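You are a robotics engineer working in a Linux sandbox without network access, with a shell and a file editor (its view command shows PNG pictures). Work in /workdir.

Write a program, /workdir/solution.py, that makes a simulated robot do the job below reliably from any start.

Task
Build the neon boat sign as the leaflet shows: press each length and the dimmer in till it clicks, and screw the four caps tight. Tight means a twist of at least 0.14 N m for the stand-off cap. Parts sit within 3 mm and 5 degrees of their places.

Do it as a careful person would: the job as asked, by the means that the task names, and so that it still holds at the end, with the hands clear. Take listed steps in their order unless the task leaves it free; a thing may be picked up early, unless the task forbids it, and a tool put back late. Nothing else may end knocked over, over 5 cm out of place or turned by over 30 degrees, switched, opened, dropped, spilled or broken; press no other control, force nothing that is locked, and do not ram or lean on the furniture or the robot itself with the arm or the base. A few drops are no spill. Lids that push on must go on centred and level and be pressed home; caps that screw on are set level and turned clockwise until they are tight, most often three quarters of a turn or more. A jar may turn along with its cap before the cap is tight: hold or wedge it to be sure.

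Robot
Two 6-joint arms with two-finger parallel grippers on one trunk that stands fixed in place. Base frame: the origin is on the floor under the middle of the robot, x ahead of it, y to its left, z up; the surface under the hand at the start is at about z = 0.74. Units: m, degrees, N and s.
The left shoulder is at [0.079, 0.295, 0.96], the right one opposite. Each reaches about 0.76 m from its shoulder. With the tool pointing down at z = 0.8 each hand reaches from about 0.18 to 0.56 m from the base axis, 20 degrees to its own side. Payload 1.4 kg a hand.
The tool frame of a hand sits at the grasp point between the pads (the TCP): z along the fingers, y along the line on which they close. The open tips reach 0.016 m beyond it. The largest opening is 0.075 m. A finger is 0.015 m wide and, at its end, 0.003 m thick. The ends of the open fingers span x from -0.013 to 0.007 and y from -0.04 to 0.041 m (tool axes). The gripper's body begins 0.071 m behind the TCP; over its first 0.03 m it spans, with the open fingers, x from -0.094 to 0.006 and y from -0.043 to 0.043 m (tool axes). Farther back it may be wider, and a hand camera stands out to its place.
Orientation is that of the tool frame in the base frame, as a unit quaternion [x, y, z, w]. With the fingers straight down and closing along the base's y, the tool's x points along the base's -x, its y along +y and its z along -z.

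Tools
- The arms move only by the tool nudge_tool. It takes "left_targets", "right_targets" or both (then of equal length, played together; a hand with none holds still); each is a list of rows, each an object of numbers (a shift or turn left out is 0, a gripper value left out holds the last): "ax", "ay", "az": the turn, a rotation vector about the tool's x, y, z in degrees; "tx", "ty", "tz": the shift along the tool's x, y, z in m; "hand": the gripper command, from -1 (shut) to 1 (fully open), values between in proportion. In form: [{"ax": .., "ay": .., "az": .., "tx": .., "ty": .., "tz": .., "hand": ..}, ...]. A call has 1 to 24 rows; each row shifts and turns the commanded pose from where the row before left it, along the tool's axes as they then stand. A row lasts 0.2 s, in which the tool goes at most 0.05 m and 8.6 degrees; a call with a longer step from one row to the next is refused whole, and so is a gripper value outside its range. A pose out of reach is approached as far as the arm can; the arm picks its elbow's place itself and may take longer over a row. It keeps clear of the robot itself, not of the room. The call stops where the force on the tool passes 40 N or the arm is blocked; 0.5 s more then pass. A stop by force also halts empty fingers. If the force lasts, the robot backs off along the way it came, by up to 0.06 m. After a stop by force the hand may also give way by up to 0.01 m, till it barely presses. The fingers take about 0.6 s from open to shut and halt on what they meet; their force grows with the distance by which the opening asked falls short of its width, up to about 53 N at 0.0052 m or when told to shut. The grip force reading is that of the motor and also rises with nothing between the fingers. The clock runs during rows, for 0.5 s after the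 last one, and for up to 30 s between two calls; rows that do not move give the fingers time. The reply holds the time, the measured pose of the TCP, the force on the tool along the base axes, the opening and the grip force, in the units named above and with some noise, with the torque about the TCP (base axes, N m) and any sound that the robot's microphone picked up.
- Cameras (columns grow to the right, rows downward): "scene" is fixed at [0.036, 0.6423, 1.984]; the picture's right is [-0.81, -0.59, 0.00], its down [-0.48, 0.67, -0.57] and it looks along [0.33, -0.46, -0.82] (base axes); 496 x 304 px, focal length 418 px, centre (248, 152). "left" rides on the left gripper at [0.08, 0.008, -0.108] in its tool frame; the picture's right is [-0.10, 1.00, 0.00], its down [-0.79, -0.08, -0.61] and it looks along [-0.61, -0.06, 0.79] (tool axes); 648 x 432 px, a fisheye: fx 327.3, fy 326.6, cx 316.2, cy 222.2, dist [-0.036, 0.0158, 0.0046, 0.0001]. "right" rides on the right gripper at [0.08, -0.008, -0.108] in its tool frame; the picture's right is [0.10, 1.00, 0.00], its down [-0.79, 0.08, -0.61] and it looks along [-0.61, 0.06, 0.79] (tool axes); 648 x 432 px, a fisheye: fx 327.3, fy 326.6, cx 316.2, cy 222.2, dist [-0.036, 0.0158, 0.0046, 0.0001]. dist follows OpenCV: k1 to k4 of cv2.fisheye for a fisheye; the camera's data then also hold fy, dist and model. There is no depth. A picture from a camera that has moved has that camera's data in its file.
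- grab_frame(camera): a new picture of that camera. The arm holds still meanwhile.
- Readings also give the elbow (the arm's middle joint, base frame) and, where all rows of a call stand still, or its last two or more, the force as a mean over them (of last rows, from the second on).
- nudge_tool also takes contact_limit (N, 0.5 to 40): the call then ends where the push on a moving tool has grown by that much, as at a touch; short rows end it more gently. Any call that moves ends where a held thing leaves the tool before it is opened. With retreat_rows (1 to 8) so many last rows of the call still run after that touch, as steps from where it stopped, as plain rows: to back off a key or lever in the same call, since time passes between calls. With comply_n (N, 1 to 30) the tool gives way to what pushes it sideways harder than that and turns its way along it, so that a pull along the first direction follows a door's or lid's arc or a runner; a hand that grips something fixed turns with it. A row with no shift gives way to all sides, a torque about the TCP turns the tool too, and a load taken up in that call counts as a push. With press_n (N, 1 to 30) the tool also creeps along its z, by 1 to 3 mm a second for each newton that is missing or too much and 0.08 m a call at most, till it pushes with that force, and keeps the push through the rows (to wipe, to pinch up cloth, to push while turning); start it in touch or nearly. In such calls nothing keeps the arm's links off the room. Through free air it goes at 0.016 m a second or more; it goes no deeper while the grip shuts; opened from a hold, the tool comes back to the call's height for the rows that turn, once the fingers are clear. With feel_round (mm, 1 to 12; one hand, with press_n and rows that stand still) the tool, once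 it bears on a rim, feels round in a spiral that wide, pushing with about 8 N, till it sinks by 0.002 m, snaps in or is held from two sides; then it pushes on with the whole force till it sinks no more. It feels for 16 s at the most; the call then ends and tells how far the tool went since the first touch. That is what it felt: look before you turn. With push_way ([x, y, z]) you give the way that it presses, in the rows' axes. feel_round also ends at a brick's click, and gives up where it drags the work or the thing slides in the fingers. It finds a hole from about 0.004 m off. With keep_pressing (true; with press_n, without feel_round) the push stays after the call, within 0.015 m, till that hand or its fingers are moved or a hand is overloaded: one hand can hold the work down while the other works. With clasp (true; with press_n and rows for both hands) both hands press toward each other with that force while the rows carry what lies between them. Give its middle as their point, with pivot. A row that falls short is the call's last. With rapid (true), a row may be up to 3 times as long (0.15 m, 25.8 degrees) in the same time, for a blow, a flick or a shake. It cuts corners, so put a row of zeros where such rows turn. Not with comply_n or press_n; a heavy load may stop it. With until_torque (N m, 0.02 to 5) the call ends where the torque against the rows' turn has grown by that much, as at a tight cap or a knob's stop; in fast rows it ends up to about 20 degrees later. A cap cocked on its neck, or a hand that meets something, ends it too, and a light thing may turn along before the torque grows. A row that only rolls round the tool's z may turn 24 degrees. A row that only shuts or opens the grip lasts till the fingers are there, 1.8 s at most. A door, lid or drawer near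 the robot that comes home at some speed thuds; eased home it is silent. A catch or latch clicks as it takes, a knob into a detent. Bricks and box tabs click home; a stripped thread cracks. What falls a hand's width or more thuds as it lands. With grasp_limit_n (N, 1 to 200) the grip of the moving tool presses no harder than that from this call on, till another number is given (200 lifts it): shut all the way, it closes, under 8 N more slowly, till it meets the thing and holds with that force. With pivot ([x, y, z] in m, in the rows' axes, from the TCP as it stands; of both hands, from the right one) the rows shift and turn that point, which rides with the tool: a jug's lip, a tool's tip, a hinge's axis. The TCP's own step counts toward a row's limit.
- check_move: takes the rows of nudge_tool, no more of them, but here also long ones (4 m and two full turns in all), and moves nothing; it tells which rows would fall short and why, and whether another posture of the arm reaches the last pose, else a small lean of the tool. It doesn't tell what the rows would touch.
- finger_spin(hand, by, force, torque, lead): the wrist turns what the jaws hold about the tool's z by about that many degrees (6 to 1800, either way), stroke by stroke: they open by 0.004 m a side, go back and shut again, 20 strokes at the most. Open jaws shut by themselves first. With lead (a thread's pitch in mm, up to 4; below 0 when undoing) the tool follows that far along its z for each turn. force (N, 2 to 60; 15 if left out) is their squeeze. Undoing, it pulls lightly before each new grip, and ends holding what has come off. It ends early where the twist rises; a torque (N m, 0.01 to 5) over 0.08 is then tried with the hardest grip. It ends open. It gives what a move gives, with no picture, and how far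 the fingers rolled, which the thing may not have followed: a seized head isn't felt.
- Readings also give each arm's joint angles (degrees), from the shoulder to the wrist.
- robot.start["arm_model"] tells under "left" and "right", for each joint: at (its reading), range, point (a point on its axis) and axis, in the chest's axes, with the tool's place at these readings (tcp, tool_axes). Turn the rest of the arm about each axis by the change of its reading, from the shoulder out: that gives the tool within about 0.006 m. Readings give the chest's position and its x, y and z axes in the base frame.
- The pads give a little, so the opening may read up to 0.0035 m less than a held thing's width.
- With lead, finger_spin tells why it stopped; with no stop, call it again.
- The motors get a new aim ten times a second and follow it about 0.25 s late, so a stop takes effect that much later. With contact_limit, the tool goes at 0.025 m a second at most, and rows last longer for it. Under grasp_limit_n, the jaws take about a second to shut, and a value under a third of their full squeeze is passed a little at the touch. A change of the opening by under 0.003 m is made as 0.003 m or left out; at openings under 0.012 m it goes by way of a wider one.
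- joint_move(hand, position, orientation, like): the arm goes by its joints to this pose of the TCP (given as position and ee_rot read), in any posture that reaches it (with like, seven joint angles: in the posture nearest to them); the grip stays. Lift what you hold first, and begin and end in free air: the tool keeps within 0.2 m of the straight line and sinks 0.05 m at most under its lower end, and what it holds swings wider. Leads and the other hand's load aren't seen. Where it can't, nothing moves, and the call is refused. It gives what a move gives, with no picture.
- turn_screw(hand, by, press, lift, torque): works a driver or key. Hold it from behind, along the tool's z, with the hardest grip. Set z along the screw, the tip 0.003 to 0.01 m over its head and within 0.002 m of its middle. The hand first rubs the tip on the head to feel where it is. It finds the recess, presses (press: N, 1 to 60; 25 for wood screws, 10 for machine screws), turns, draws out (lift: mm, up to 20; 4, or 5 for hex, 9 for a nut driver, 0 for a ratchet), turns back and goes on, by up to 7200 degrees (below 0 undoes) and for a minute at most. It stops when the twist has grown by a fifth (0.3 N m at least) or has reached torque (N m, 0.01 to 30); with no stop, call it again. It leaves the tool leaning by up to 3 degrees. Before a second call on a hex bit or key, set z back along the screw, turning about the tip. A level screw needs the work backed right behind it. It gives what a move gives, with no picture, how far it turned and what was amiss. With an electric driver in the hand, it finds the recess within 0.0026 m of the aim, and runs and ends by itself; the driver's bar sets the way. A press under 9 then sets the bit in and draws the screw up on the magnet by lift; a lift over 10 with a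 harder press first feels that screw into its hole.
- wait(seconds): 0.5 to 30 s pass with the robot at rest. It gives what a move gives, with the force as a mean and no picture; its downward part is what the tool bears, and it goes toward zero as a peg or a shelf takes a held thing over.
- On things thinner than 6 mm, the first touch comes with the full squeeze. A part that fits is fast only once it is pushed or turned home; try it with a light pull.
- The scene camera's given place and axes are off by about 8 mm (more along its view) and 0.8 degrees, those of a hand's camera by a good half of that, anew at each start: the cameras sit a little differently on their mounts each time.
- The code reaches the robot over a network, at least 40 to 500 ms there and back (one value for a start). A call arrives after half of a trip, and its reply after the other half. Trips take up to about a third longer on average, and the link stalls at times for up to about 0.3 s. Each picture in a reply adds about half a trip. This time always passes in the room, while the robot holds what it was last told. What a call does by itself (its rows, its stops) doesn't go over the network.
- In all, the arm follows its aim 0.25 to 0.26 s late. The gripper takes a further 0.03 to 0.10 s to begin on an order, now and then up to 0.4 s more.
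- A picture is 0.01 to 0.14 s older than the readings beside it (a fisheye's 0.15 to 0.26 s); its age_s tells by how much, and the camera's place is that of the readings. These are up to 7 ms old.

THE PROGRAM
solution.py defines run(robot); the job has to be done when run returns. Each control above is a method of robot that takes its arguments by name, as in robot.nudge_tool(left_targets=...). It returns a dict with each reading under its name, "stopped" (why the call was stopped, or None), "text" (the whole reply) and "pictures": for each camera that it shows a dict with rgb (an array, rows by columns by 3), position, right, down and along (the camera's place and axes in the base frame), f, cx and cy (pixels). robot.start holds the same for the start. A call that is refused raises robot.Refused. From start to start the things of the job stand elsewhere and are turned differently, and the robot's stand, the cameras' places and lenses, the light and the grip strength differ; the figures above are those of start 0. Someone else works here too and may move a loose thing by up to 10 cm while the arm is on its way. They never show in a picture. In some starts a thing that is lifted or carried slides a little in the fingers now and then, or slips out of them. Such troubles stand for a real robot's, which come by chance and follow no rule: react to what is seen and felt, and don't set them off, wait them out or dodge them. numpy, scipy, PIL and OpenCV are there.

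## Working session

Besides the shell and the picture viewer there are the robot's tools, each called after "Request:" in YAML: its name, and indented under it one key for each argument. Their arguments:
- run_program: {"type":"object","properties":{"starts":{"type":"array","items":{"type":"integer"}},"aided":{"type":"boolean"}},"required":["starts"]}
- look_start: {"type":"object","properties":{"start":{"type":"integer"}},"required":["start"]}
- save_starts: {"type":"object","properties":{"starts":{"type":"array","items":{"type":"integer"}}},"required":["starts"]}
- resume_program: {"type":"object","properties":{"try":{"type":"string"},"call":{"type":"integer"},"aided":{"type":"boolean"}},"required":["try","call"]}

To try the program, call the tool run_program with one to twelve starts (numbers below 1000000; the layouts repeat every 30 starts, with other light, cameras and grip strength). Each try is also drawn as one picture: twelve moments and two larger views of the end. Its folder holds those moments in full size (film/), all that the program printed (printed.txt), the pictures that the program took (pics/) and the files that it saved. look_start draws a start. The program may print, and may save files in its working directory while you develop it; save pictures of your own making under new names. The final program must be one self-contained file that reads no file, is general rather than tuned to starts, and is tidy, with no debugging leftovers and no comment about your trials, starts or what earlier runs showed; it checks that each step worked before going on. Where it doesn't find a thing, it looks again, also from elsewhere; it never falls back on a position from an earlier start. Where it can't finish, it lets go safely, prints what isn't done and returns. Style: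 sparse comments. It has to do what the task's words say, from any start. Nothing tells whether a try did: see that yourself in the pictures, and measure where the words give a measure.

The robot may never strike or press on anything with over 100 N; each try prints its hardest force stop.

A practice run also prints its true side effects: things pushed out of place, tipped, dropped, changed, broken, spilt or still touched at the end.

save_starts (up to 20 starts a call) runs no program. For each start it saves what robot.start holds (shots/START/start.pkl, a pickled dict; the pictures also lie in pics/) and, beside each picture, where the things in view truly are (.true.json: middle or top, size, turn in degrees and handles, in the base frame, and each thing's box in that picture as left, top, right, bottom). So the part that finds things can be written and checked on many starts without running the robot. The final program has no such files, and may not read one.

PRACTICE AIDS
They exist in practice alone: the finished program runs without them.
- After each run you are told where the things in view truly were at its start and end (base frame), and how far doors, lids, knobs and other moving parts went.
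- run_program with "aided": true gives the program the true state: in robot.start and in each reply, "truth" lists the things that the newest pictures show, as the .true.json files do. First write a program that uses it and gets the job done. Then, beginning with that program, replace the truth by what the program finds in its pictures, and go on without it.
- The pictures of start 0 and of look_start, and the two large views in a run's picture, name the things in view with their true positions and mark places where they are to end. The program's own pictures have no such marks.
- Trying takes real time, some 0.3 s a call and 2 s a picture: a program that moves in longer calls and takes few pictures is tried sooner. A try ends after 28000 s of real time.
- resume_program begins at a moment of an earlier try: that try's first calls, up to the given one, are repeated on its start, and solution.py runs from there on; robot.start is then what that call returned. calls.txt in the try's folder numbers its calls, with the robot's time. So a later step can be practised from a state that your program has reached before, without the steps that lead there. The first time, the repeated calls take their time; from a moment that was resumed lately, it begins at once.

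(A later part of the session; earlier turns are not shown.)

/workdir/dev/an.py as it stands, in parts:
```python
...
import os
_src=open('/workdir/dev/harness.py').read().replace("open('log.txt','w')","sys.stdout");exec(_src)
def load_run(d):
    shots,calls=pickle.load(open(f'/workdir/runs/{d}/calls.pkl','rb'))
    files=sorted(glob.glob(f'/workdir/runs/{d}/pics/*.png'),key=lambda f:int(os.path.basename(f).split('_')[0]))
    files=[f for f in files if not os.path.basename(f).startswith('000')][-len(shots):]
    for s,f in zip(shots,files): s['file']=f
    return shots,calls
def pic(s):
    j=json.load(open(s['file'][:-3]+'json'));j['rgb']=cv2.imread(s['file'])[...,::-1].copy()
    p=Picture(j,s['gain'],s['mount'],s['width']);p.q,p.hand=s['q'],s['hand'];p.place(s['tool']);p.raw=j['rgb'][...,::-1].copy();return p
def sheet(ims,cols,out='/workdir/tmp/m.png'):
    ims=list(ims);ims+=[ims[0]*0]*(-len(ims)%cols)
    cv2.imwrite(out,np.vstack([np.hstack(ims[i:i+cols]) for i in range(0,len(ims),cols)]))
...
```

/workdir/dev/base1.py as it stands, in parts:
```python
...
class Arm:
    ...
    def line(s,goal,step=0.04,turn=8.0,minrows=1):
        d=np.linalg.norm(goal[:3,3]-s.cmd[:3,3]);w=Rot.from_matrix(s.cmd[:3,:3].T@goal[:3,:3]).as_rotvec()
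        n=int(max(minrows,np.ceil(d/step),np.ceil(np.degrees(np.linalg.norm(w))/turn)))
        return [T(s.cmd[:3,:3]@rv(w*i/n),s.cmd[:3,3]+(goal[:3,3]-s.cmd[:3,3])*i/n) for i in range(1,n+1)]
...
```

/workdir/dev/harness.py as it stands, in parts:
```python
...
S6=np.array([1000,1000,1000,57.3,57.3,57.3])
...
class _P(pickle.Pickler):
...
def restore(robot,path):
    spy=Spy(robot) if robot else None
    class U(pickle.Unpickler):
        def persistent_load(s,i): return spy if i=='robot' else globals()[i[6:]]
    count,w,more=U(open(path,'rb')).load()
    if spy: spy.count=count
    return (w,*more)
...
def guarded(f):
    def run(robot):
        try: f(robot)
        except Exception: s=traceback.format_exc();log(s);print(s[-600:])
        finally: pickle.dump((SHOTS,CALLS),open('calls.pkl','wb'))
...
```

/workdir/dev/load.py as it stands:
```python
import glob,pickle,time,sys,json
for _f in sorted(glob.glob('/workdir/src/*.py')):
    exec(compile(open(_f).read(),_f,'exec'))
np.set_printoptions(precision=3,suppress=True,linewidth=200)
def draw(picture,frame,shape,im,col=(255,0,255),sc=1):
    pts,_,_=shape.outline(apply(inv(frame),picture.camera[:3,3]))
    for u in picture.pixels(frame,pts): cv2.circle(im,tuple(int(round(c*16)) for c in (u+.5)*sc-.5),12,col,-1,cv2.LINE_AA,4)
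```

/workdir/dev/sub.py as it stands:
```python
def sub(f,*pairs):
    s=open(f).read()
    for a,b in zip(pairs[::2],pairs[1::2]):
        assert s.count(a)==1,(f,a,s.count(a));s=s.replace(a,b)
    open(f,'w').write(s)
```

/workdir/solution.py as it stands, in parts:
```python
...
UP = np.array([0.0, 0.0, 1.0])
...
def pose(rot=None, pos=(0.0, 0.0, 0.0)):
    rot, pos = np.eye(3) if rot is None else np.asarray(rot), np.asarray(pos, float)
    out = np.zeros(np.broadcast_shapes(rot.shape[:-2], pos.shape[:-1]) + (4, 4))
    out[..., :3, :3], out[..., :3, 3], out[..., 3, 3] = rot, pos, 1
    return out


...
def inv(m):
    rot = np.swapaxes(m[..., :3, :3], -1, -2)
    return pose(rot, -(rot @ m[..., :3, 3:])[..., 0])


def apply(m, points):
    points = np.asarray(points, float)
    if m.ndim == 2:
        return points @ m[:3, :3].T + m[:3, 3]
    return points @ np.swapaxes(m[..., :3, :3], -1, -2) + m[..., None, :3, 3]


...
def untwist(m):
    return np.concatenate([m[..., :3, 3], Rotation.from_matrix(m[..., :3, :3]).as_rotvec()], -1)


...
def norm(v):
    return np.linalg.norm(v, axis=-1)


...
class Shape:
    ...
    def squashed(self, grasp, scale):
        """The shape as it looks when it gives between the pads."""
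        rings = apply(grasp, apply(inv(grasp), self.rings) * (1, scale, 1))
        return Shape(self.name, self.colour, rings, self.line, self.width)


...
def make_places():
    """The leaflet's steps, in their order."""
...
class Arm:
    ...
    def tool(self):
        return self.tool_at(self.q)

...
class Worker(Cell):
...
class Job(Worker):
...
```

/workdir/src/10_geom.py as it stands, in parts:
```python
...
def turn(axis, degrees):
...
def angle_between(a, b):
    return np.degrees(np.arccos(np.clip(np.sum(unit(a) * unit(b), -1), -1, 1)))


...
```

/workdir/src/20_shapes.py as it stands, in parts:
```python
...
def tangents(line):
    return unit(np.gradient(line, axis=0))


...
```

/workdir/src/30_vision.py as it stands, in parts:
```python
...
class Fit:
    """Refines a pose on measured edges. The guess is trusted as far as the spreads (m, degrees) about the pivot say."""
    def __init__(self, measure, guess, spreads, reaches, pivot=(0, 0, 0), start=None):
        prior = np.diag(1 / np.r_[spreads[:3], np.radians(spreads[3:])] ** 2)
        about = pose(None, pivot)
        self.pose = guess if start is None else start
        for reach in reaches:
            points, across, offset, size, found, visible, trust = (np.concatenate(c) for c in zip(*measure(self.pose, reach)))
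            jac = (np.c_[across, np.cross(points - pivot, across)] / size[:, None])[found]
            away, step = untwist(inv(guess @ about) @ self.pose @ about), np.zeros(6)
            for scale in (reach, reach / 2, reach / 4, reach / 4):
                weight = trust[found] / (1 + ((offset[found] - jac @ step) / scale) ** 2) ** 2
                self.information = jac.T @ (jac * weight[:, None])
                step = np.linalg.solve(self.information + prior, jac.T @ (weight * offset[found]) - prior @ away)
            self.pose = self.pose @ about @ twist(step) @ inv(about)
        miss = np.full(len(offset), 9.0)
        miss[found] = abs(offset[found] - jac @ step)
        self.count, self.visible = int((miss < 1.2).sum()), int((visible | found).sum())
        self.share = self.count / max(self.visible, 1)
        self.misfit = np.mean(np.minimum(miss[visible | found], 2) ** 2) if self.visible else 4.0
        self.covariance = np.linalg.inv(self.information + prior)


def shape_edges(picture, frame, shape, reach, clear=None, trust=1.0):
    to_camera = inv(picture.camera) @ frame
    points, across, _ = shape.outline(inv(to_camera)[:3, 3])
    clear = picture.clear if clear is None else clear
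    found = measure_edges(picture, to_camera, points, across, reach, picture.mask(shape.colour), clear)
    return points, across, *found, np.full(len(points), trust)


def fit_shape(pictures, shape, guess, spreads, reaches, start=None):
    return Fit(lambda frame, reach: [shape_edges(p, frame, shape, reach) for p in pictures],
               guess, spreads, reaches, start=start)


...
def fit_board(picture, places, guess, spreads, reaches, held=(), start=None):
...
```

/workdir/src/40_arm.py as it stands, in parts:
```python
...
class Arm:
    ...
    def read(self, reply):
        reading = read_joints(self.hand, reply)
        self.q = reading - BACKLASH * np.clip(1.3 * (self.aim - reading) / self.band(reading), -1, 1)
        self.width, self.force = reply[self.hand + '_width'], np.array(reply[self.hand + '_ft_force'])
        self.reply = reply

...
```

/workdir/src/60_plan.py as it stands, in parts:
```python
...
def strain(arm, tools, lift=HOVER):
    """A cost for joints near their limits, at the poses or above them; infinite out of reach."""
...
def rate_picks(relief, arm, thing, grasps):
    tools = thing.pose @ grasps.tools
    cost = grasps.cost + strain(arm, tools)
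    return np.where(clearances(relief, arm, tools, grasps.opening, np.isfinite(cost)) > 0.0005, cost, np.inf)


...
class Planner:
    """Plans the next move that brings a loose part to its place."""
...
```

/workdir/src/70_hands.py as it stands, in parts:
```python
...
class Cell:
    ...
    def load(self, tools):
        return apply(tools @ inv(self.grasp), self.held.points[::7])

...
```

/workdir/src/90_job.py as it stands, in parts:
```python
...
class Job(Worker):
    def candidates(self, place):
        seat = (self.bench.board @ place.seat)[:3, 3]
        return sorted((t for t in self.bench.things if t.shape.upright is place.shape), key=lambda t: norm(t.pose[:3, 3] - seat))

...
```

```bash
cd /workdir; awk '/MOVE mast/{c++} c==1' runs/015_start0/log.txt | cut -c1-150 | sed 's/  */ /g;s/sd \[.*//' | head -36; cat > tmp/v.py <<'E'
exec(open('/workdir/dev/an.py').read())
d=sys.argv[1];shots,calls=load_run(d)
ims=[]
for n in map(int,sys.argv[2:]):
    im=cv2.imread(shots[n]['file'])[20:340,130:520][::-1,::-1].copy();cv2.putText(im,str(n),(4,14),0,.5,(0,255,255),1);ims.append(im)
sheet(ims,3)
E
```

```text
MOVE mast left cost 0.8 spot None flip False from [0.41 0.27] hold [10.08 -0. 19.56] tilt 24 t 1070.6 call 614
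 spot mast 85 1.00 sd 0.9 True [ 2.37 -0.03 1.01 -0.02 0.02 -0.13]
 close 85 1.00 [ 0.09 -1.79 0.12 0. -0.04 -0.09] open 0.033
 grip miss [ 0.57 -0.95 0.42 -0.44 0.58 0.62]
 hold pic 199 w 10.5 42 1.00 0.05 [ 1.53 0.65 -0.99 -1.21 0.02 -0.65]
 hold pic 200 w 10.5 34 0.87 0.53 [-1.02 -0.1 2.25 -0.03 3.24 0.17]
 board 180 0.88 [-1.29 -0.33 0.48 -0.21 0.11 0.07] 
 hold pic 201 w 10.9 44 1.00 0.05 [ 1.82 -0.02 -1.8 -0.97 -3.67 -0.3 ]
 board 172 0.85 [ 1.26 0.37 -0.82 0.22 -0.19 -0.14] 
 hover miss [-1.6 -0.35 -2.16 1.92 -0.3 -0.04]
 down miss [ 1.14 -0.51 -5.74 1.94 -0.94 0.23] F [-10. 4.4 6.2]
 hold pic 202 w 10.9 39 0.91 0.44 [-1.72 0.1 0.45 2.09 -0.09 -0.04]
 board 183 0.89 [-0.71 0.44 -0.59 -0.09 -0.01 0.08] 
 off [0.13 1.52 5.59 0.12 1.06 6.77 0.11 0.62 7.88] [([0.544, 0.009, 0.781], 90.0, 4)]
 hold pic 203 w 10.9 31 0.70 1.27 [ 0.42 -1.09 4.64 -5.01 5.2 1.04]
 board 170 0.85 [ 0.98 -0.33 1.71 0.11 -0.07 -0.17] 
 hover miss [ 0.43 -3.26 0.54 0.06 -0.61 -0.1 ]
 down miss [ 0.61 -2.46 -9.27 0.18 -0.42 -0.08] F [-8.2 4. 5.9]
 hold pic 204 w 10.9 44 1.00 0.06 [ 2.29 1.15 -4. 1.79 -4.4 -1.14]
 board 179 0.85 [-0.34 -0.04 -1.7 -0.09 0.11 0.11] 
 off [ 3.15 0.71 1.14 2.89 -0.87 7.05 2.64 -2.35 12.63] [([0.544, 0.011, 0.781], 89.0, 6)]
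 hold pic 205 w 10.9 40 0.98 0.22 [-3.03 0.32 0.03 3.94 -0.89 -0.13]
 board 182 0.91 [ 0.05 0.3 1.59 0.12 -0. 0.04] 
 hover miss [-0.26 0.75 -0.54 1.12 0.72 0.15]
 down miss [ 0.88 -0.17 -2.33 0.85 0.41 0.32] F [-4.2 4.2 4.7]
 hold pic 206 w 10.9 35 0.85 0.63 [ 1.11 -0.21 -0.34 -2.57 0.33 0.14]
 board 170 0.86 [-0.23 -0.33 -1.41 -0.05 0.02 0.01] 
 off [ 1.52 0.42 4.46 1.52 0.19 3.46 1.51 -0.02 2.51] [([0.543, 0.009, 0.778], 90.0, 2)]
 hold pic 207 w 10.9 35 0.83 0.74 [-0.75 0.1 0.06 1.42 -0.06 0.04]
 board 174 0.85 [ 0.17 0.36 1.02 0.06 -0.01 -0.02] 
 hover miss [-2.26 0.18 -0.14 0.92 0.94 -0.09]
 down miss [-2.2 0.64 -4.86 0.31 1. 0.4 ] F [-1.7 1.4 4.3]
 hold pic 208 w 10.9 34 0.79 0.89 [ 0.23 -0.47 1.48 -4.03 0.32 -0.11]
 board 163 0.82 [ 0.29 -0.4 -0.69 -0.12 -0.09 0.01] 
 off [-2.65 0.73 9.18 -2.68 0.06 7.37 -2.7 -0.57 5.65] [([0.547, 0.009, 0.78], 90.0, 3)]
TROUBLE the mast does not go into its place
```

```bash
cd /workdir; ls runs/015_start0/pics | wc -l; ls runs/015_start0/pics | tail -3; python3 -c "
import pickle;s,c=pickle.load(open('runs/015_start0/calls.pkl','rb'));print(len(s),s[-1]['call'],s[200]['call'])"; du -sh runs/015_start0; python3 tmp/v.py 015_start0 199 200 201 202 203 204
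```

```text
540
918_left.png
920_left.json
920_left.png
267 857 626
152M	runs/015_start0
```

View /workdir/tmp/m.png

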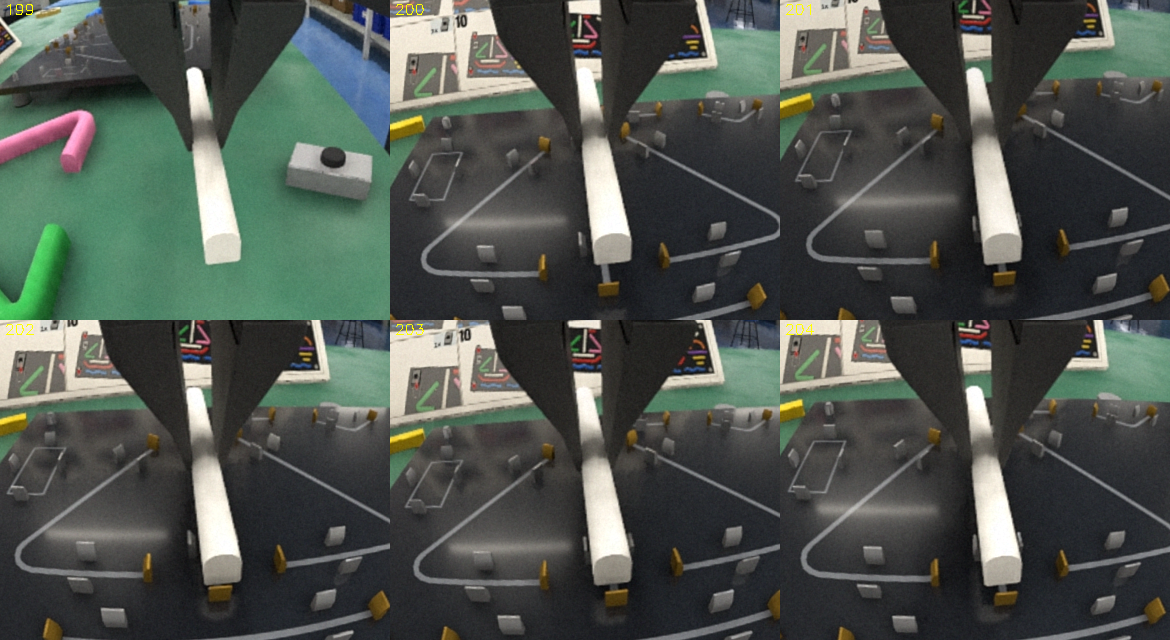

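```bash
cd /workdir; ls runs/015_start0 | tr '\n' ' '; cp solution.py runs/015_start0/sol.py; cp solution.py runs/015_start4/sol.py; cp solution.py runs/015_start2/sol.py;  cp solution.py runs/015_start3/sol.py
cat > dev/replay.py <<'E'
# replays a recorded run through the program that made it: G=load(run); patch G.*; play(G,run)
import pickle,glob,os,json,cv2,types,sys,numpy as np
class Done(BaseException): pass
class Replay:
    class Refused(Exception): pass
    def __init__(s,d,upto=1e9):
        d='/workdir/runs/'+d;s.shots,s.calls=pickle.load(open(d+'/calls.pkl','rb'));s.i=0;s.n=0;s.upto=upto
        s.files=[f for f in sorted(glob.glob(d+'/pics/*.png'),key=lambda f:int(os.path.basename(f).split('_')[0])) if not os.path.basename(f).startswith('000')][-len(s.shots):]
        s.start=pickle.load(open(d+'/start.pkl','rb')) if os.path.exists(d+'/start.pkl') else pickle.load(open('/workdir/shots/%s/start.pkl'%d.split('start')[1],'rb'))
    def __getattr__(s,name):
        if name.startswith('_'): raise AttributeError(name)
        def call(**k):
            if s.i>=min(len(s.calls),s.upto): raise Done
            c=s.calls[s.i];s.i+=1
            if c[1]!=name: print('DIVERGED at',c[0],c[1],name);raise Done
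            r=dict(c[3],pictures={})
            if name=='grab_frame':
                f=s.files[s.n];j=json.load(open(f[:-3]+'json'));j['rgb']=cv2.imread(f)[...,::-1].copy();r['pictures']={k['camera']:j};r['truth']=s.shots[s.n]['truth'];s.n+=1
            return r
        return call
def load(d):
    os.makedirs('/workdir/tmp/rp',exist_ok=True);os.chdir('/workdir/tmp/rp');G=types.ModuleType('sol');sys.modules['sol']=G
    exec(compile(open('/workdir/runs/%s/sol.py'%d).read(),'sol.py','exec'),G.__dict__);return G
def play(G,d,upto=1e9):
    try: G.run(Replay(d,upto))
    except Done: pass
E
python3 - <<'E'
exec(open('dev/sub.py').read())
sub('dev/harness.py',"        try: f(robot)\n","""        pickle.dump({k:v for k,v in robot.start.items() if k!='pictures'},open('start.pkl','wb'))
        try: open('sol.py','w').write(open('/workdir/solution.py').read())
        except Exception: pass
        try: f(robot)
""")
E
cat > tmp/r1.py <<'E'
exec(open('/workdir/dev/replay.py').read())
for d in ('015_start0','015_start4'):
    G=load(d);R=[];old=G.Worker.check_hold;st={}
    def ch(s,arm,p):
        if s.held is not st.get('held') or st.get('new'): st.update(anchor=s.grasp.copy(),held=s.held,new=False,n=st.get('n',0)+1)
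        R.append(dict(n=st['n'],pic=p.number,shape=s.held.name,side=s.held is not s.held.upright,anchor=st['anchor'],states=[q.state for q in s.bench.places],board=s.bench.board,place=st.get('place'),caller=sys._getframe(2).f_code.co_name,line=sys._getframe(2).f_lineno))
        return old(s,arm,p)
    G.Worker.check_hold=ch;ot=G.Worker.take;oa=G.Job.advance
    def tk(s,m): st['new']=True;return ot(s,m)
    def ad(s,p): st['place']=s.bench.places.index(p);return oa(s,p)
    G.Worker.take=tk;G.Job.advance=ad
    play(G,d);pickle.dump(R,open('/workdir/tmp/R_%s.pkl'%d,'wb'));print(d,len(R))
E
python3 tmp/r1.py 2>&1 | grep -E "DIVERGED|015_"
```

```text
calls.pkl calls.txt ck_00.pkl ck_01.pkl ck_02.pkl ck_03.pkl ck_04.pkl ck_survey.pkl film film.png log.txt pics printed.txt solution.py 015_start0 184
015_start4 61
```

```bash
cd /workdir; python3 - <<'E'
exec(open('dev/sub.py').read())
sub('src/30_vision.py',"        self.covariance = np.linalg.inv(self.information + prior)\n","""        self.covariance = np.linalg.inv(self.information + prior)
        self.surprise = (away + step) @ prior @ (away + step)
""","""def fit_shape(pictures, shape, guess, spreads, reaches, start=None):
    return Fit(lambda frame, reach: [shape_edges(p, frame, shape, reach) for p in pictures],
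               guess, spreads, reaches, start=start)""","""def fit_shape(pictures, shape, guess, spreads, reaches, pivot=(0, 0, 0), start=None):
    return Fit(lambda frame, reach: [shape_edges(p, frame, shape, reach) for p in pictures],
               guess, spreads, reaches, pivot, start)""")
sub('dev/harness.py',"""        try: open('sol.py','w').write(open('/workdir/solution.py').read())
        except Exception: pass
""","")
sub('dev/replay.py',"runs/%s/sol.py","runs/%s/solution.py")
E
cat > tmp/r2.py <<'E'
exec(open('/workdir/dev/an.py').read())
places=make_places();SH={p.shape.name:p.shape for p in places}
for d in ('015_start0','015_start4'):
    shots,calls=load_run(d);R=pickle.load(open('/workdir/tmp/R_%s.pkl'%d,'rb'));seen={}
    for r in R:
        seen[r['n']]=seen.get(r['n'],0)+1
        if seen[r['n']]>4 or (d=='015_start0' and r['n'] not in (1,2,9,13,14,15,18,19)) or (d=='015_start4' and r['n'] not in (2,6,7,8)): continue
        s=shots[r['pic']];p=pic(s);sh=SH[r['shape']];sh=sh.on_side if r['side'] else sh;g=r['anchor'];out=[]
        pivot=apply(g,(0,0,.012));pivot=sh.line[norm(sh.line-pivot).argmin()]+.006*UP
        for sc in np.arange(.56,1.05,.02):
            f=fit_shape([p],sh.squashed(g,sc),p.tool@inv(g),(.001,.002,.001,3,2,3),(12,8,5,3,3),pivot);out.append((f.misfit*f.visible*4+f.surprise,sc,f))
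        c,sc,f=min(out,key=lambda o:o[0]);one=[o for o in out if abs(o[1]-1)<.001][0]
        print(d[-1],r['n'],r['pic'],sh.name,'w %.1f z %.3f'%(s['width']*1000,p.tool[2,3]),'best sc %.2f c %.0f n %d'%(sc,c,f.count),(untwist(inv(pose(None,pivot))@g@inv(p.tool)@f.pose@pose(None,pivot))*S6).round(1),'at1 %.0f'%one[0])
E
python3 tmp/r2.py
```

```text
0 1 26 wave w 7.0 z 0.795 best sc 0.64 c 12 n 31 [ 0.7 -1.3  0.5  1.3  0.4  1.5] at1 504
0 1 27 wave w 10.5 z 0.804 best sc 0.98 c 35 n 36 [ 0.2 -1.3  0.6  1.3 -0.4  2. ] at1 49
0 1 28 wave w 10.9 z 0.794 best sc 0.98 c 41 n 34 [ 0.5 -1.3  0.6  2.1 -0.7  1.9] at1 58
0 1 29 wave w 10.9 z 0.793 best sc 0.98 c 33 n 35 [ 0.5 -1.3  0.7  2.2 -0.4  1.8] at1 46
0 2 40 wave w 7.0 z 0.799 best sc 0.66 c 13 n 31 [ 0.5 -0.6  0.2  0.6  0.7  1.4] at1 572
0 2 41 wave w 10.9 z 0.804 best sc 0.98 c 28 n 37 [ 0.3 -0.1  0.4  2.3 -0.8  1.7] at1 30
0 2 42 wave w 11.3 z 0.797 best sc 1.00 c 27 n 35 [-0.  -0.2  0.5  1.6 -0.6  2.2] at1 27
0 2 43 wave w 10.9 z 0.794 best sc 1.00 c 29 n 37 [ 0.1 -0.2  0.3  2.  -1.2  2.2] at1 29
0 9 138 hull w 6.6 z 0.797 best sc 0.68 c 16 n 51 [-0.6  0.1 -0.3 -1.2 -1.9  0.8] at1 565
0 9 139 hull w 6.6 z 0.817 best sc 0.66 c 9 n 49 [-1.2 -0.   0.3  0.6  0.6  0.5] at1 563
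0 9 140 hull w 10.5 z 0.796 best sc 1.00 c 15 n 50 [-1.   0.2  0.2  0.6  0.7  0.8] at1 15
0 9 141 hull w 10.9 z 0.790 best sc 1.04 c 29 n 44 [-0.3  0.3 -0.4 -2.5 -0.3  1.3] at1 33
0 13 194 deck line w 14.0 z 0.802 best sc 1.00 c 19 n 33 [ 0.2  0.9 -0.5  1.6  1.1 -0.1] at1 19
0 13 195 deck line w 14.0 z 0.770 best sc 0.98 c 18 n 32 [ 0.2  0.3 -0.7  4.4  1.2 -0.6] at1 23
0 14 199 mast w 10.5 z 0.801 best sc 0.94 c 11 n 42 [ 1.3  0.7 -1.1 -0.9  0.1 -0.6] at1 27
0 14 200 mast w 10.5 z 0.810 best sc 1.02 c 80 n 34 [ 0.2  0.7  0.1  0.4  3.3 -0.5] at1 92
0 14 201 mast w 10.9 z 0.796 best sc 0.98 c 15 n 44 [ 1.4  0.7 -1.2 -2.1 -0.  -0.7] at1 15
0 14 202 mast w 10.9 z 0.794 best sc 1.02 c 90 n 39 [-0.   0.5 -0.1  1.4  0.2 -0.7] at1 92
0 15 213 mast w 10.5 z 0.799 best sc 0.92 c 5 n 42 [ 0.2  1.8  0.1 -1.8 -0.2 -0. ] at1 16
0 15 214 mast w 10.9 z 0.803 best sc 1.02 c 76 n 39 [-0.1  1.9 -0.1  0.8  0.  -0.1] at1 87
0 15 215 mast w 10.9 z 0.798 best sc 0.98 c 7 n 44 [ 0.2  1.9  0.1 -1.3 -0.1 -0.2] at1 8
0 15 216 mast w 10.9 z 0.792 best sc 1.00 c 8 n 43 [ 0.   1.9  0.   0.5  0.9 -0.2] at1 8
0 18 255 pennant w 13.7 z 0.801 best sc 0.98 c 7 n 10 [-0.1 -0.8 -0.1 -0.8 -0.6  1.4] at1 13
0 18 256 pennant w 13.7 z 0.769 best sc 0.80 c 25 n 10 [-0.2 -0.3  0.2 -0.2 -1.7  1.7] at1 37
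0 19 260 pennant w 14.4 z 0.801 best sc 0.96 c 14 n 16 [-0.1 -0.  -0.4  0.  -0.7 -0.7] at1 27
0 19 261 pennant w 14.4 z 0.772 best sc 0.98 c 48 n 13 [-0.2 -0.3 -0.   0.5  0.  -0.2] at1 57
4 2 40 wave w 7.0 z 0.798 best sc 0.62 c 18 n 31 [-1.  -0.6  0.2 -1.5 -0.3  1.2] at1 447
4 2 41 wave w 7.0 z 0.809 best sc 0.68 c 23 n 28 [-0.5 -0.2  0.1  0.9 -0.6  3.4] at1 411
4 2 42 wave w 7.0 z 0.795 best sc 0.66 c 20 n 31 [-0.5 -0.5  0.1 -0.3 -0.1  2.4] at1 420
4 2 43 wave w 7.0 z 0.793 best sc 0.64 c 22 n 30 [-0.7 -0.6  0.2 -1.3  0.2  1.4] at1 422
4 6 91 hull w 6.8 z 0.799 best sc 0.66 c 5 n 36 [ 0.2  0.2 -0.2 -0.3 -1.2  0.5] at1 375
4 6 92 hull w 10.9 z 0.803 best sc 1.02 c 7 n 35 [ 0.1  0.6 -0.1  0.3 -0.5  0.7] at1 7
4 6 93 hull w 10.9 z 0.796 best sc 1.02 c 8 n 36 [ 0.   0.5 -0.1  0.6 -0.2  0.6] at1 10
4 6 94 hull w 10.9 z 0.790 best sc 1.02 c 22 n 35 [ 0.1  0.5 -0.   0.7 -0.1  0.6] at1 24
4 7 104 deck line w 13.8 z 0.802 best sc 0.96 c 28 n 32 [-0.3 -0.  -0.3 -0.5 -1.2 -0.4] at1 41
4 8 117 deck line w 15.1 z 0.799 best sc 0.98 c 5 n 33 [ 0.3 -0.4  0.1  0.2  0.9  0.2] at1 5
4 8 118 deck line w 15.0 z 0.770 best sc 0.96 c 22 n 31 [ 0.4 -0.6 -0.4  1.4  0.8 -0. ] at1 53
```

```bash
cd /workdir; for s in 0 4; do awk '/MOVE/{printf "\n%s %s:",$2,$3} /hold pic/{printf " %s",$5} /  off /{match($0,/\[\(\[.*/);t=substr($0,RSTART,RLENGTH);last=t} /TROUBLE|PRESSED/{printf " %s",last;last=""}' runs/015_start$s/log.txt | grep -E "wave|hull" | cut -c1-200; done
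```

```text
wave right: 7.0 10.5 10.9 10.9 10.9 10.9 10.9 10.9 10.9 10.9 [([0.384, 0.024, 0.784], 89.0, 3), ([0.662, -0.372, 0.748], 89.0, 0)] 10.9
wave right: 7.0 10.9 11.3 10.9 10.9 10.9 10.9 10.9 10.9 10.9 [([0.38, 0.02, 0.784], 91.0, 4), ([0.662, -0.372, 0.748], 89.0, 0)] 10.9
wave right: 7.0 10.9 11.3 11.3 11.3 11.3 11.3 11.3 11.3 11.3 [([0.381, 0.02, 0.784], 90.0, 2), ([0.662, -0.372, 0.748], 89.0, 0)] 11.3
wave right: 7.0 10.9 10.9 10.9 10.9 10.9 10.9 10.9 10.9 10.9 [([0.382, 0.018, 0.784], 89.0, 2), ([0.662, -0.372, 0.748], 89.0, 0)] 10.9
wave right: 7.0 7.0 7.0 7.0 7.0 7.0 7.0 7.0 7.0 7.0 [([0.382, -0.12, 0.782], 91.0, 5), ([0.662, -0.372, 0.748], 89.0, 0)] 7.0
wave right: 7.0 7.0 7.0 7.0 7.0 7.0 10.9 10.9 10.9 10.9 [([0.383, -0.117, 0.784], 90.0, 4), ([0.662, -0.372, 0.748], 89.0, 0)] 10.9
wave right: 7.0 7.0 7.0 7.0 7.0 7.0 7.0 7.0 7.0 7.0 [([0.383, -0.118, 0.782], 91.0, 6), ([0.662, -0.372, 0.748], 89.0, 0)] 7.0
wave right: 7.0 7.0 7.0 7.0 7.0 7.0 7.0 7.0 7.0 7.0 [([0.383, -0.118, 0.782], 90.0, 5), ([0.662, -0.372, 0.748], 89.0, 0)] 7.0
hull left: 6.6 6.6 10.5 10.9 10.9 10.9 10.9 10.9 10.9 10.9 [([0.436, 0.01, 0.779], -90.0, 3)] 10.9
hull left: 6.6 6.6 10.9 10.9 10.9 10.9 10.9 10.9 10.9 10.9 [([0.435, 0.01, 0.778], -90.0, 2)] 10.9
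hull left: 6.6 6.6 10.9 10.9 10.9 10.9 10.9 10.9 10.9 10.9 [([0.436, 0.01, 0.778], -90.0, 1)] 10.9
hull left: 6.6 10.1 10.9 10.9 10.9 10.9 10.9 10.9 10.9 10.9 [([0.436, 0.01, 0.78], -89.0, 4)] 10.9
wave right: 7.0 7.0 7.0 7.0 7.0 7.0 7.0 7.0 7.0 7.0 [([0.326, -0.534, 0.748], 94.0, 0), ([0.391, 0.03, 0.783], 87.0, 3)] 7.0
wave left: 7.0 7.0 7.0 7.0 7.0 7.0 7.0 7.0 7.0 7.0 [([0.326, -0.534, 0.748], 94.0, 0), ([0.392, 0.03, 0.782], 89.0, 2)] 7.0
wave left: 6.8 6.8 6.8 6.8 6.8 6.8 6.8 6.8 6.8 6.8 [([0.326, -0.534, 0.748], 94.0, 0), ([0.391, 0.03, 0.782], 89.0, 3)] 6.8
wave left: 6.8 6.8 6.8 6.8 6.8 6.8 6.8 6.8 6.8 6.8 [([0.326, -0.534, 0.748], 94.0, 0), ([0.392, 0.031, 0.784], 89.0, 2)] 6.8
wave left: 7.3 9.2 11.6 11.6 11.6 11.6 [([0.326, -0.534, 0.748], 94.0, 0), ([0.389, -0.111, 0.777], 88.0, 1)]
hull left: 6.8 10.9 10.9 10.9 10.9 10.9 10.9 10.9 [([0.442, 0.017, 0.778], -92.0, 2)]
```

```bash
cd /workdir; cat > tmp/r3.py <<'E'
exec(open('/workdir/dev/an.py').read())
places=make_places();P=[]
for d in ('015_start0','015_start4'):
    shots,calls=load_run(d);R=pickle.load(open('/workdir/tmp/R_%s.pkl'%d,'rb'));last={}
    lines=sorted({r['line'] for r in R if r['caller']=='lower_onto'})
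    for r in R:
        s=shots[r['pic']]
        if r['caller']!='lower_onto' or s['width']<.0095 or r['side']: continue
        p=pic(s);pl=places[r['place']];sh=pl.shape;g=r['anchor']
        pivot=apply(g,(0,0,.012));pivot=sh.line[norm(sh.line-pivot).argmin()]+.006*UP
        fs=[fit_shape([p],sh,p.tool@inv(g),(.0012,.0012,.0012,2.5,2.5,2.5),re,pivot,p.tool@last.get(r['n'],inv(g))) for re in ((4,3,3),(10,6,4,3,3))]
        f=min(fs,key=lambda f:f.misfit*f.visible*4+f.surprise);last[r['n']]=inv(p.tool)@f.pose
        if r['line']!=lines[-1]: continue
        for q,st in zip(places,r['states']): q.state=st
        b=fit_board(p,places,r['board'],(.004,.004,.003,1,1,1),(8,5,3,3),[(f.pose,sh)]).pose
        seat=b@pl.seat
        if angle_between(seat[:3,0],f.pose[:3,0])>90: seat=seat@pose(turn(2,180))
        M=inv(seat)@f.pose;off=apply(M,sh.line)-sh.line;T=tangents(sh.line);flip=angle_between(seat[:3,0],(b@pl.seat)[:3,0])>90
        o=[]
        for c in pl.clips:
            i=norm(sh.line[:,:2]-c*(-1 if flip else 1)).argmin();o+=[off[i]@np.cross(UP,T[i]),off[i,2]]
        e=[-off[0]@T[0],off[0,2],off[-1]@T[-1],off[-1,2]]
        tr=[t for t in (s['truth']['things'] if isinstance(s['truth'],dict) else s['truth']) if sh.name in t['name'] and t['centre'][2]>.77]
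        print(d[-1],r['pic'],sh.name[:4],'%.2f'%f.share,'clips',(np.array(o)*1000).round(1),'ends',(np.array(e)*1000).round(1),'tilt %.1f roll %.1f'%(angle_between(M[:3,2],UP),np.degrees(M[2,1])),tr and (tr[0]['centre'][2],tr[0]['tilt']))
E
python3 tmp/r3.py | sed 's/  */ /g'
```

```text
0 29 wave 0.97 clips [-4.6 7.4 -4.2 8.2] ends [ 3. 6.9 -2.6 8.6] tilt 1.1 roll -0.7 (0.784, 2)
0 31 wave 0.97 clips [-4. 7.4 -3.5 8.3] ends [ 2.7 6.9 -2.3 8.8] tilt 1.3 roll -0.9 (0.784, 2)
0 33 wave 1.00 clips [-3.2 7.4 -3.2 8.5] ends [ 1.3 6.8 -1.3 9.1] tilt 1.4 roll -0.8 (0.784, 2)
0 35 wave 1.00 clips [-3.4 7.8 -3.6 8.3] ends [ 4. 7.5 -4.2 8.6] tilt 1.0 roll -0.8 (0.784, 3)
0 43 wave 0.97 clips [-2.9 7.5 -3.3 8.7] ends [ 0. 6.9 -0.5 9.3] tilt 1.9 roll -1.5 (0.784, 3)
0 45 wave 1.00 clips [-4.1 7.9 -4.1 8.4] ends [ 2. 7.7 -2.1 8.7] tilt 1.7 roll -1.6 (0.784, 3)
0 47 wave 1.00 clips [-3.9 8.1 -3.7 8.4] ends [ 2.7 7.9 -2.5 8.5] tilt 1.7 roll -1.6 (0.784, 3)
0 49 wave 1.00 clips [-6.6 7.6 -5.5 8.6] ends [ 3.2 7. -2.1 9.2] tilt 3.0 roll -2.8 (0.784, 4)
0 57 wave 0.94 clips [1.7 4.3 1.3 5.4] ends [-0.5 3.7 0.1 6. ] tilt 1.5 roll 1.0 (0.78, 0)
0 59 wave 0.94 clips [-3.3 7.2 -2.5 8.3] ends [ 1.8 6.7 -1. 8.8] tilt 1.1 roll -0.4 (0.784, 2)
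0 61 wave 0.97 clips [-2.8 7.6 -3. 8.3] ends [ 0.6 7.2 -0.9 8.6] tilt 0.8 roll -0.4 (0.784, 2)
0 63 wave 0.94 clips [-4.5 7.8 -4.5 8.3] ends [ 2.4 7.6 -2.4 8.6] tilt 0.8 roll -0.6 (0.784, 2)
0 71 wave 1.00 clips [-4.5 7.5 -4.2 8.5] ends [ 3.4 7. -3.1 9. ] tilt 1.4 roll -0.9 (0.784, 2)
0 73 wave 0.97 clips [-3.1 7.5 -2.8 8.6] ends [ 1.9 6.9 -1.6 9.2] tilt 1.5 roll -0.9 (0.784, 2)
0 75 wave 0.97 clips [1.6 4.3 1.2 5.4] ends [-0.5 3.7 0.1 6. ] tilt 1.1 roll 0.0 (0.78, 1)
0 77 wave 0.97 clips [-3.2 7.6 -3.3 8.9] ends [ 0.1 6.9 -0.2 9.6] tilt 1.9 roll -1.4 (0.784, 2)
0 103 wave 0.97 clips [-3.1 8. -2.9 7.8] ends [ 1.9 8.1 -1.7 7.8] tilt 2.2 roll -2.1 (0.784, 4)
0 105 wave 0.95 clips [-4.6 8.3 -4.1 8. ] ends [ 4.1 8.4 -3.6 7.9] tilt 2.5 roll -2.5 (0.784, 4)
0 141 hull 0.98 clips [0.5 3.6 1.2 5. ] ends [0.2 1.7 1. 4.5] tilt 2.5 roll -2.3 (0.779, 3)
0 143 hull 0.98 clips [0.6 3.6 1. 4.7] ends [0.3 1.9 0.9 4.1] tilt 2.4 roll -2.3 (0.779, 3)
0 145 hull 0.98 clips [0.6 3.7 0.7 4.8] ends [0.3 2. 0.6 4.2] tilt 2.3 roll -2.2 (0.779, 3)
0 147 hull 1.00 clips [0.5 3.9 0.9 4.3] ends [0.4 2.4 0.6 3.2] tilt 2.5 roll -2.5 (0.779, 3)
0 155 hull 1.00 clips [0.5 3.1 0.8 4. ] ends [0.5 1.9 0.5 3.7] tilt 1.5 roll -1.4 (0.779, 3)
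0 157 hull 1.00 clips [0.6 3.2 0.3 3.8] ends [0.5 2.1 0.1 3.4] tilt 1.5 roll -1.4 (0.779, 2)
0 159 hull 0.98 clips [0.4 2.9 0.8 3.2] ends [0.3 2.2 0.6 2.9] tilt 1.0 roll -1.0 (0.778, 2)
0 161 hull 1.00 clips [0.5 2.9 0.3 2.5] ends [0.5 2.7 0.1 1.9] tilt 0.9 roll -0.8 (0.778, 2)
0 169 hull 1.00 clips [0.5 2.4 0.3 3.5] ends [0.3 1.3 0.3 3.5] tilt 1.4 roll -1.1 (0.778, 2)
0 171 hull 0.98 clips [0.5 2.7 0.7 3. ] ends [0.3 2. 0.6 2.4] tilt 1.3 roll -1.2 (0.778, 2)
0 173 hull 0.98 clips [0.4 2.8 0.7 2.4] ends [0.2 2.5 0.6 1.7] tilt 1.0 roll -1.0 (0.778, 2)
0 175 hull 0.98 clips [0.5 2.9 0.6 2.2] ends [0.5 2.8 0.4 1.3] tilt 1.0 roll -0.9 (0.778, 1)
0 183 hull 0.98 clips [0.5 3.6 0.3 4.5] ends [-0.1 2.1 0.6 3.8] tilt 2.1 roll -2.0 (0.779, 3)
0 185 hull 0.98 clips [0.6 3.4 0.4 2.3] ends [0.5 3.3 0.2 1.1] tilt 1.4 roll -1.1 (0.778, 2)
0 187 hull 1.00 clips [0.6 3.7 0.8 4.8] ends [0.2 1.9 0.8 4.1] tilt 2.5 roll -2.4 (0.779, 3)
0 189 hull 1.00 clips [0.5 3.5 1.7 5.6] ends [0.3 1. 1.3 5.1] tilt 3.3 roll -3.0 (0.78, 4)
0 202 mast 0.89 clips [0.8 7.2 1.1 6.9] ends [ 0.3 6.7 -0.3 7.3] tilt 4.3 roll 4.3 (0.781, 4)
0 204 mast 1.00 clips [-1.4 9.2 0.2 3.5] ends [-1.8 0.7 1.4 10.6] tilt 6.1 roll 4.5 (0.781, 6)
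0 206 mast 0.81 clips [0.2 2.7 0.4 3.8] ends [-0.7 4.4 0.7 2.4] tilt 1.0 roll 0.7 (0.778, 2)
0 208 mast 0.77 clips [0.2 4.3 0.8 7.2] ends [ 3.1 8.6 -3.2 3.5] tilt 2.3 roll 1.0 (0.78, 3)
0 216 mast 1.00 clips [-0.9 7.5 0.2 2.7] ends [-1.6 0.3 1.4 8.7] tilt 4.1 roll 2.3 (0.78, 4)
0 218 mast 0.86 clips [0.1 2.1 0.1 1.2] ends [-1.3 0.7 1.3 2.3] tilt 3.7 roll 3.6 (0.777, 4)
0 220 mast 0.86 clips [-0. 2. 0.2 1.1] ends [-1.3 0.6 1.3 2.2] tilt 3.8 roll -3.8 (0.777, 3)
0 222 mast 0.83 clips [-0.2 1.9 0.1 1.4] ends [-1.3 1.1 1.3 2. ] tilt 4.0 roll -4.0 (0.777, 3)
0 230 mast 0.83 clips [-0.1 2. 0.3 1.4] ends [ 0.1 1.1 -0.1 2.1] tilt 2.2 roll 2.1 (0.777, 3)
0 232 mast 0.74 clips [0.3 2.7 0.7 6.2] ends [ 2.2 7.9 -2.4 1.9] tilt 2.5 roll -0.0 (0.78, 3)
0 234 mast 0.95 clips [ 3.1 11.1 4.3 9.2] ends [ 5.7 8.3 -5.8 11.5] tilt 1.7 roll 1.0 (0.786, 3)
0 236 mast 0.81 clips [1.1 6.3 1.5 7.5] ends [ 4.8 8.1 -4.9 6. ] tilt 1.3 roll 1.0 (0.782, 2)
0 244 mast 0.78 clips [-3.4 7.8 -3.3 9.2] ends [-3.4 10. 3.4 7.4] tilt 2.1 roll -1.8 (0.785, 2)
0 246 mast 0.93 clips [-0.8 5.3 0.4 1.7] ends [-0.2 -0.1 0.1 6.1] tilt 8.4 roll 7.9 (0.778, 7)
0 248 mast 0.93 clips [4.5 8.6 5.3 7.6] ends [ 0.2 7.1 -0.2 8.9] tilt 1.5 roll -1.3 (0.784, 0)
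0 250 mast 0.93 clips [0.5 9.5 1.4 5.3] ends [ 2.1 3.3 -2.3 10.5] tilt 3.6 roll 2.1 (0.783, 2)
4 85 wave 1.00 clips [-2.8 7.5 -2.8 6.7] ends [ 0.5 8. -0.5 6.3] tilt 1.7 roll -1.5 (0.784, 0)
4 87 wave 0.90 clips [0.2 0.7 0.9 0.6] ends [0.2 0.7 0.6 0.6] tilt 2.3 roll -2.3 (0.777, 1)
4 94 hull 0.97 clips [0.6 2.8 0.6 4.9] ends [0.6 1.3 0.2 5.4] tilt 1.7 roll -0.9 (0.779, 3)
4 96 hull 1.00 clips [0.7 4.4 0.6 9.1] ends [0.4 0.8 0.3 9.8] tilt 4.2 roll -2.7 (0.781, 5)
4 98 hull 0.97 clips [0.3 2.6 0.5 4. ] ends [0.3 1.4 0.3 4.1] tilt 1.5 roll -1.1 (0.778, 2)
```

```bash
cd /workdir
awk '/MOVE deck/{c++} c>=1' runs/015_start4/log.txt | cut -c1-170 | sed 's/  */ /g' | head -26;  awk '/MOVE deck/{c++} c==1' runs/015_start0/log.txt | cut -c1-170 | sed 's/  */ /g' | head -9; grep -A8 "MOVE pennant" runs/015_start0/log.txt | cut -c1-170 | sed 's/  */ /g' | head -20;  python3 tmp/v.py 015_start4 103 104 105 117 118 119
```

```text
MOVE deck line left cost 3.2 spot [0.51 0.29] flip True from [0.5 0.26] hold [ 0.55 -3.31 20.28] tilt 14 t 493.9 call 335
 spot deck line 54 0.81 sd 0.6 True [ 0.13 0.44 -0.35 -0.02 -0.05 -0.2 ]
 close 43 0.74 [ 0.48 -0.81 -0.49 -0.02 -0.09 -0.11] open 0.024
 grip miss [-1.01 0.4 -0.65 1.26 -0.08 0.44]
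TROUBLE the fingers have missed the deck line
MOVE deck line left cost 3.2 spot [0.51 0.29] flip True from [0.5 0.26] hold [ 0.55 -3.31 20.28] tilt 14 t 515.2 call 347
 spot deck line 55 0.82 sd 0.5 True [-1.48 3.5 0.14 0.02 0.1 0.33]
 close 52 0.78 [ 1.69 -0.64 -0.39 -0.02 -0.08 -0.26] open 0.024
 grip miss [-0.97 -0.98 -0. 0.09 0.11 0.22]
 hold pic 104 w 13.8 33 1.00 0.18 [-0.76 0.54 -2.16 0.54 0.41 0.22]
 #358 nudge_tool: stopped in row 21 (left hand): the held thing left the tool; the commanded pose is now the measured one
TROUBLE the move was stopped: stopped in row 21 (left hand): the held thing left the tool; the commanded pose is now the measured one
MOVE deck line left cost 2.9 spot [0.54 0.29] flip True from [0.52 0.31] hold [-0.55 -3.31 20.28] tilt 14 t 586.3 call 388
 spot deck line 67 1.00 sd 0.5 True [ 0.43 0.52 -0.84 -0.02 0.02 -0.13]
 close 60 0.90 [-0.73 0.11 0.78 -0.04 0.04 0.02] open 0.024
 grip miss [-0.61 -0.03 1.41 -1.47 0.46 0.13]
 hold pic 117 w 15.1 33 1.00 0.02 [ 0.59 0.1 -0.92 1.65 0.13 0.01]
 hold pic 118 w 15.0 32 1.00 0.10 [ 0.39 0.16 -1.8 2.91 -0.76 -0.53]
 put miss [ 1.13 -0.35 5.55 1.19 0.7 -0.76] F [-7.1 -2.4 4.6]
MOVE deck line left cost 0.2 spot None flip False from [0.54 0.29] hold [-0.55 0. 18.5 ] tilt 0 t 611.2 call 405
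 spot deck line 65 0.97 sd 0.4 False [ 2.97 -16.33 -0.19 0.04 0.05 0.34]
TROUBLE the deck line does not lie as it was seen
Traceback (most recent call last):
 File "solution.py", line 1630, in fill
 self.advance(place)
 ~~~~~~~~~~~~^^^^^^^
MOVE deck line left cost 4.5 spot [0.39 0.5 ] flip True from [0.46 0.21] hold [-0.55 -1.51 19.29] tilt 7 t 1023.8 call 589
 spot deck line 63 0.94 sd 0.5 True [-0. 0.88 1.93 -0.05 0.07 0.05]
 close 61 0.91 [-0.45 -0.17 0.6 -0.06 0.04 0. ] open 0.036000000000000004
 grip miss [-1.1 0.87 0.02 -0.46 1.2 0.07]
 hold pic 194 w 14.0 32 0.97 0.12 [-0.93 0.42 1.56 -1.1 2.83 -0.04]
 hold pic 195 w 14.0 32 1.00 0.06 [ 1.21 0.69 -2.4 7.5 -1.65 -0.48]
 put miss [-0.81 -0.24 3.51 -0.1 1.66 -1.37] F [-2. -5.1 3.2]
TROUBLE there is no way to take the deck line
TROUBLE there is no way to take the deck line
MOVE pennant left cost 6.2 spot [0.42 0.31] flip False from [0.75 0.38] hold [19.31 2.09 18.87] tilt 48 t 1431.3 call 815
 spot pennant 33 1.00 sd 3.2 True [ 8.69 -0.82 0.39 -0.03 -0.03 -0.05]
 close 30 0.91 [-0.33 -0.04 -1.42 0.02 -0.08 -0.09] open 0.028
 grip miss [-0.32 -0.37 1.63 -0.15 -0.78 0.09]
 hold pic 255 w 13.7 9 1.00 0.13 [-0.2 -1.1 -0.22 -1.34 -0.63 1.28]
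 hold pic 256 w 13.7 9 0.82 0.98 [-0.08 -0.31 0.01 -0.39 -1.23 -1. ]
 put miss [ 0.93 -1.86 -0.12 0.34 -1.04 0.16] F [-2.1 -0.1 9.5]
MOVE pennant left cost 7.3 spot [0.42 0.34] flip True from [0.41 0.31] hold [-3.45 -3.31 20.28] tilt 14 t 1456.3 call 830
 spot pennant 33 1.00 sd 0.9 True [-7.76 -2.21 1.07 -0.02 -0.01 -1.34]
 close 33 1.00 [ 0.94 1.47 -0.02 -0.02 -0.02 0.19] open 0.032
 grip miss [ 0.12 -0.29 0.39 2.97 0.49 -0. ]
 hold pic 260 w 14.4 16 1.00 0.04 [-0.85 0.55 -1.84 0.84 -1.11 -0.53]
 hold pic 261 w 14.4 15 0.94 0.35 [-0.31 0.02 -0.55 0.52 -0.41 0.4 ]
 put miss [-4.71 1.5 3.09 0.55 1.04 -0.03] F [-2.4 1.7 4.9]
MOVE pennant left cost 4.5 spot None flip False from [0.42 0.33] hold [19.31 -0. 17.8 ] tilt 47 t 1484.4 call 847
 spot pennant 33 1.00 sd 3.5 True [ 5.62 -3.34 0.51 -0. 0.05 -0.58]
 close 26 0.79 [-0.14 0.72 -0.33 0.04 0.04 -0.65] open 0.033
 grip miss [0.72 0.43 1.31 0.19 0.13 0.09]
 hold pic 265 w 10.5 13 0.87 0.57 [-0.06 0.64 -3.31 -0.03 -6.38 2.14]
 hold pic 266 w 10.5 15 0.88 0.50 [ 0.29 0.17 0. -0.94 -0.13 -1.09]
```

View /workdir/tmp/m.png

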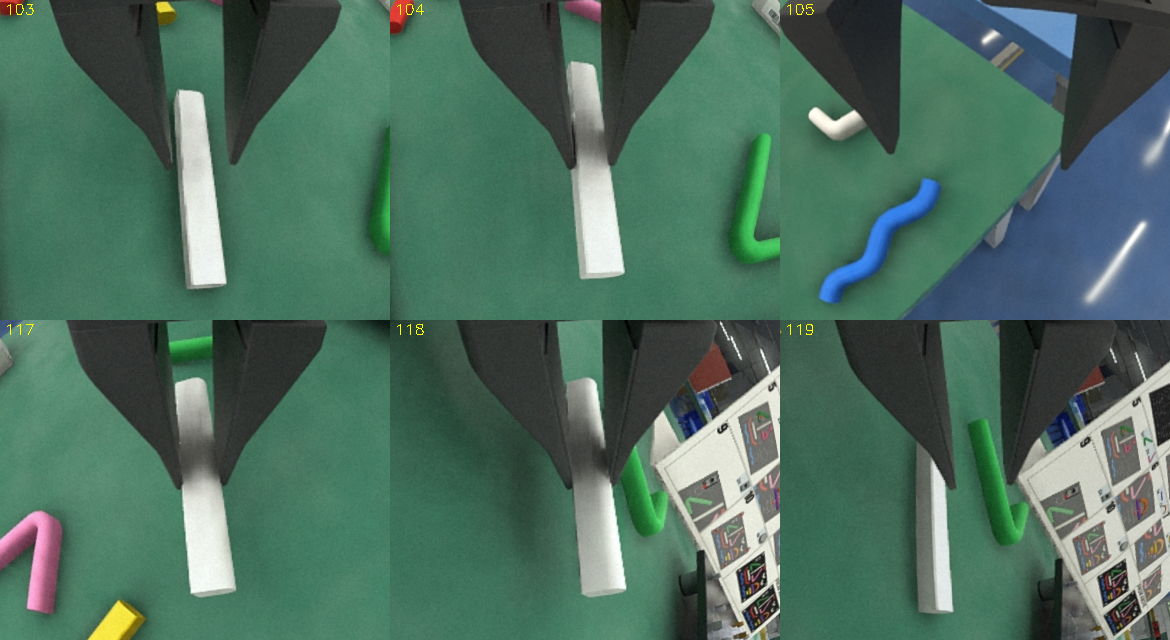

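```bash
cd /workdir; cat > tmp/p1.py <<'E'
exec(open('/workdir/dev/an.py').read())
ims=[]
for d in ('015_start2','015_start3'):
    job,=restore(None,f'/workdir/runs/{d}/ck_survey.pkl');b=job.bench;place=b.places[0];th=job.candidates(place)[0];print(th.pose[:3,3],len(b.things))
    pl=Planner(b,list(job.arms.values()),th,place)
    for arm in pl.arms:
        tools=th.pose@pl.final.tools;st=strain(arm,tools)
        print(arm.hand,'seat',np.isfinite(pl.seat_costs[arm]).sum(),'reach',np.isfinite(st).sum(),'pick',np.isfinite(rate_picks(pl.relief,arm,th,pl.final)).sum())
    f=pl.relief.fine;im=cv2.applyColorMap(np.uint8(np.clip((f-.74)*5000,0,255)),cv2.COLORMAP_TURBO)
    bare=cv2.resize(np.uint8(b.bare),None,fx=3,fy=3,interpolation=0)>0;im[bare&(f<.741)]=(0,90,0)
    ims.append(cv2.resize(im.transpose(1,0,2)[::-1,::-1],None,fx=.5,fy=.5))
sheet(ims,1)
E
python3 tmp/p1.py
```

```text
[ 0.26 -0.33  0.74] 17
left seat 426 reach 44 pick 0
right seat 398 reach 259 pick 0
[ 0.23 -0.39  0.74] 17
left seat 314 reach 10 pick 0
right seat 410 reach 189 pick 0
```

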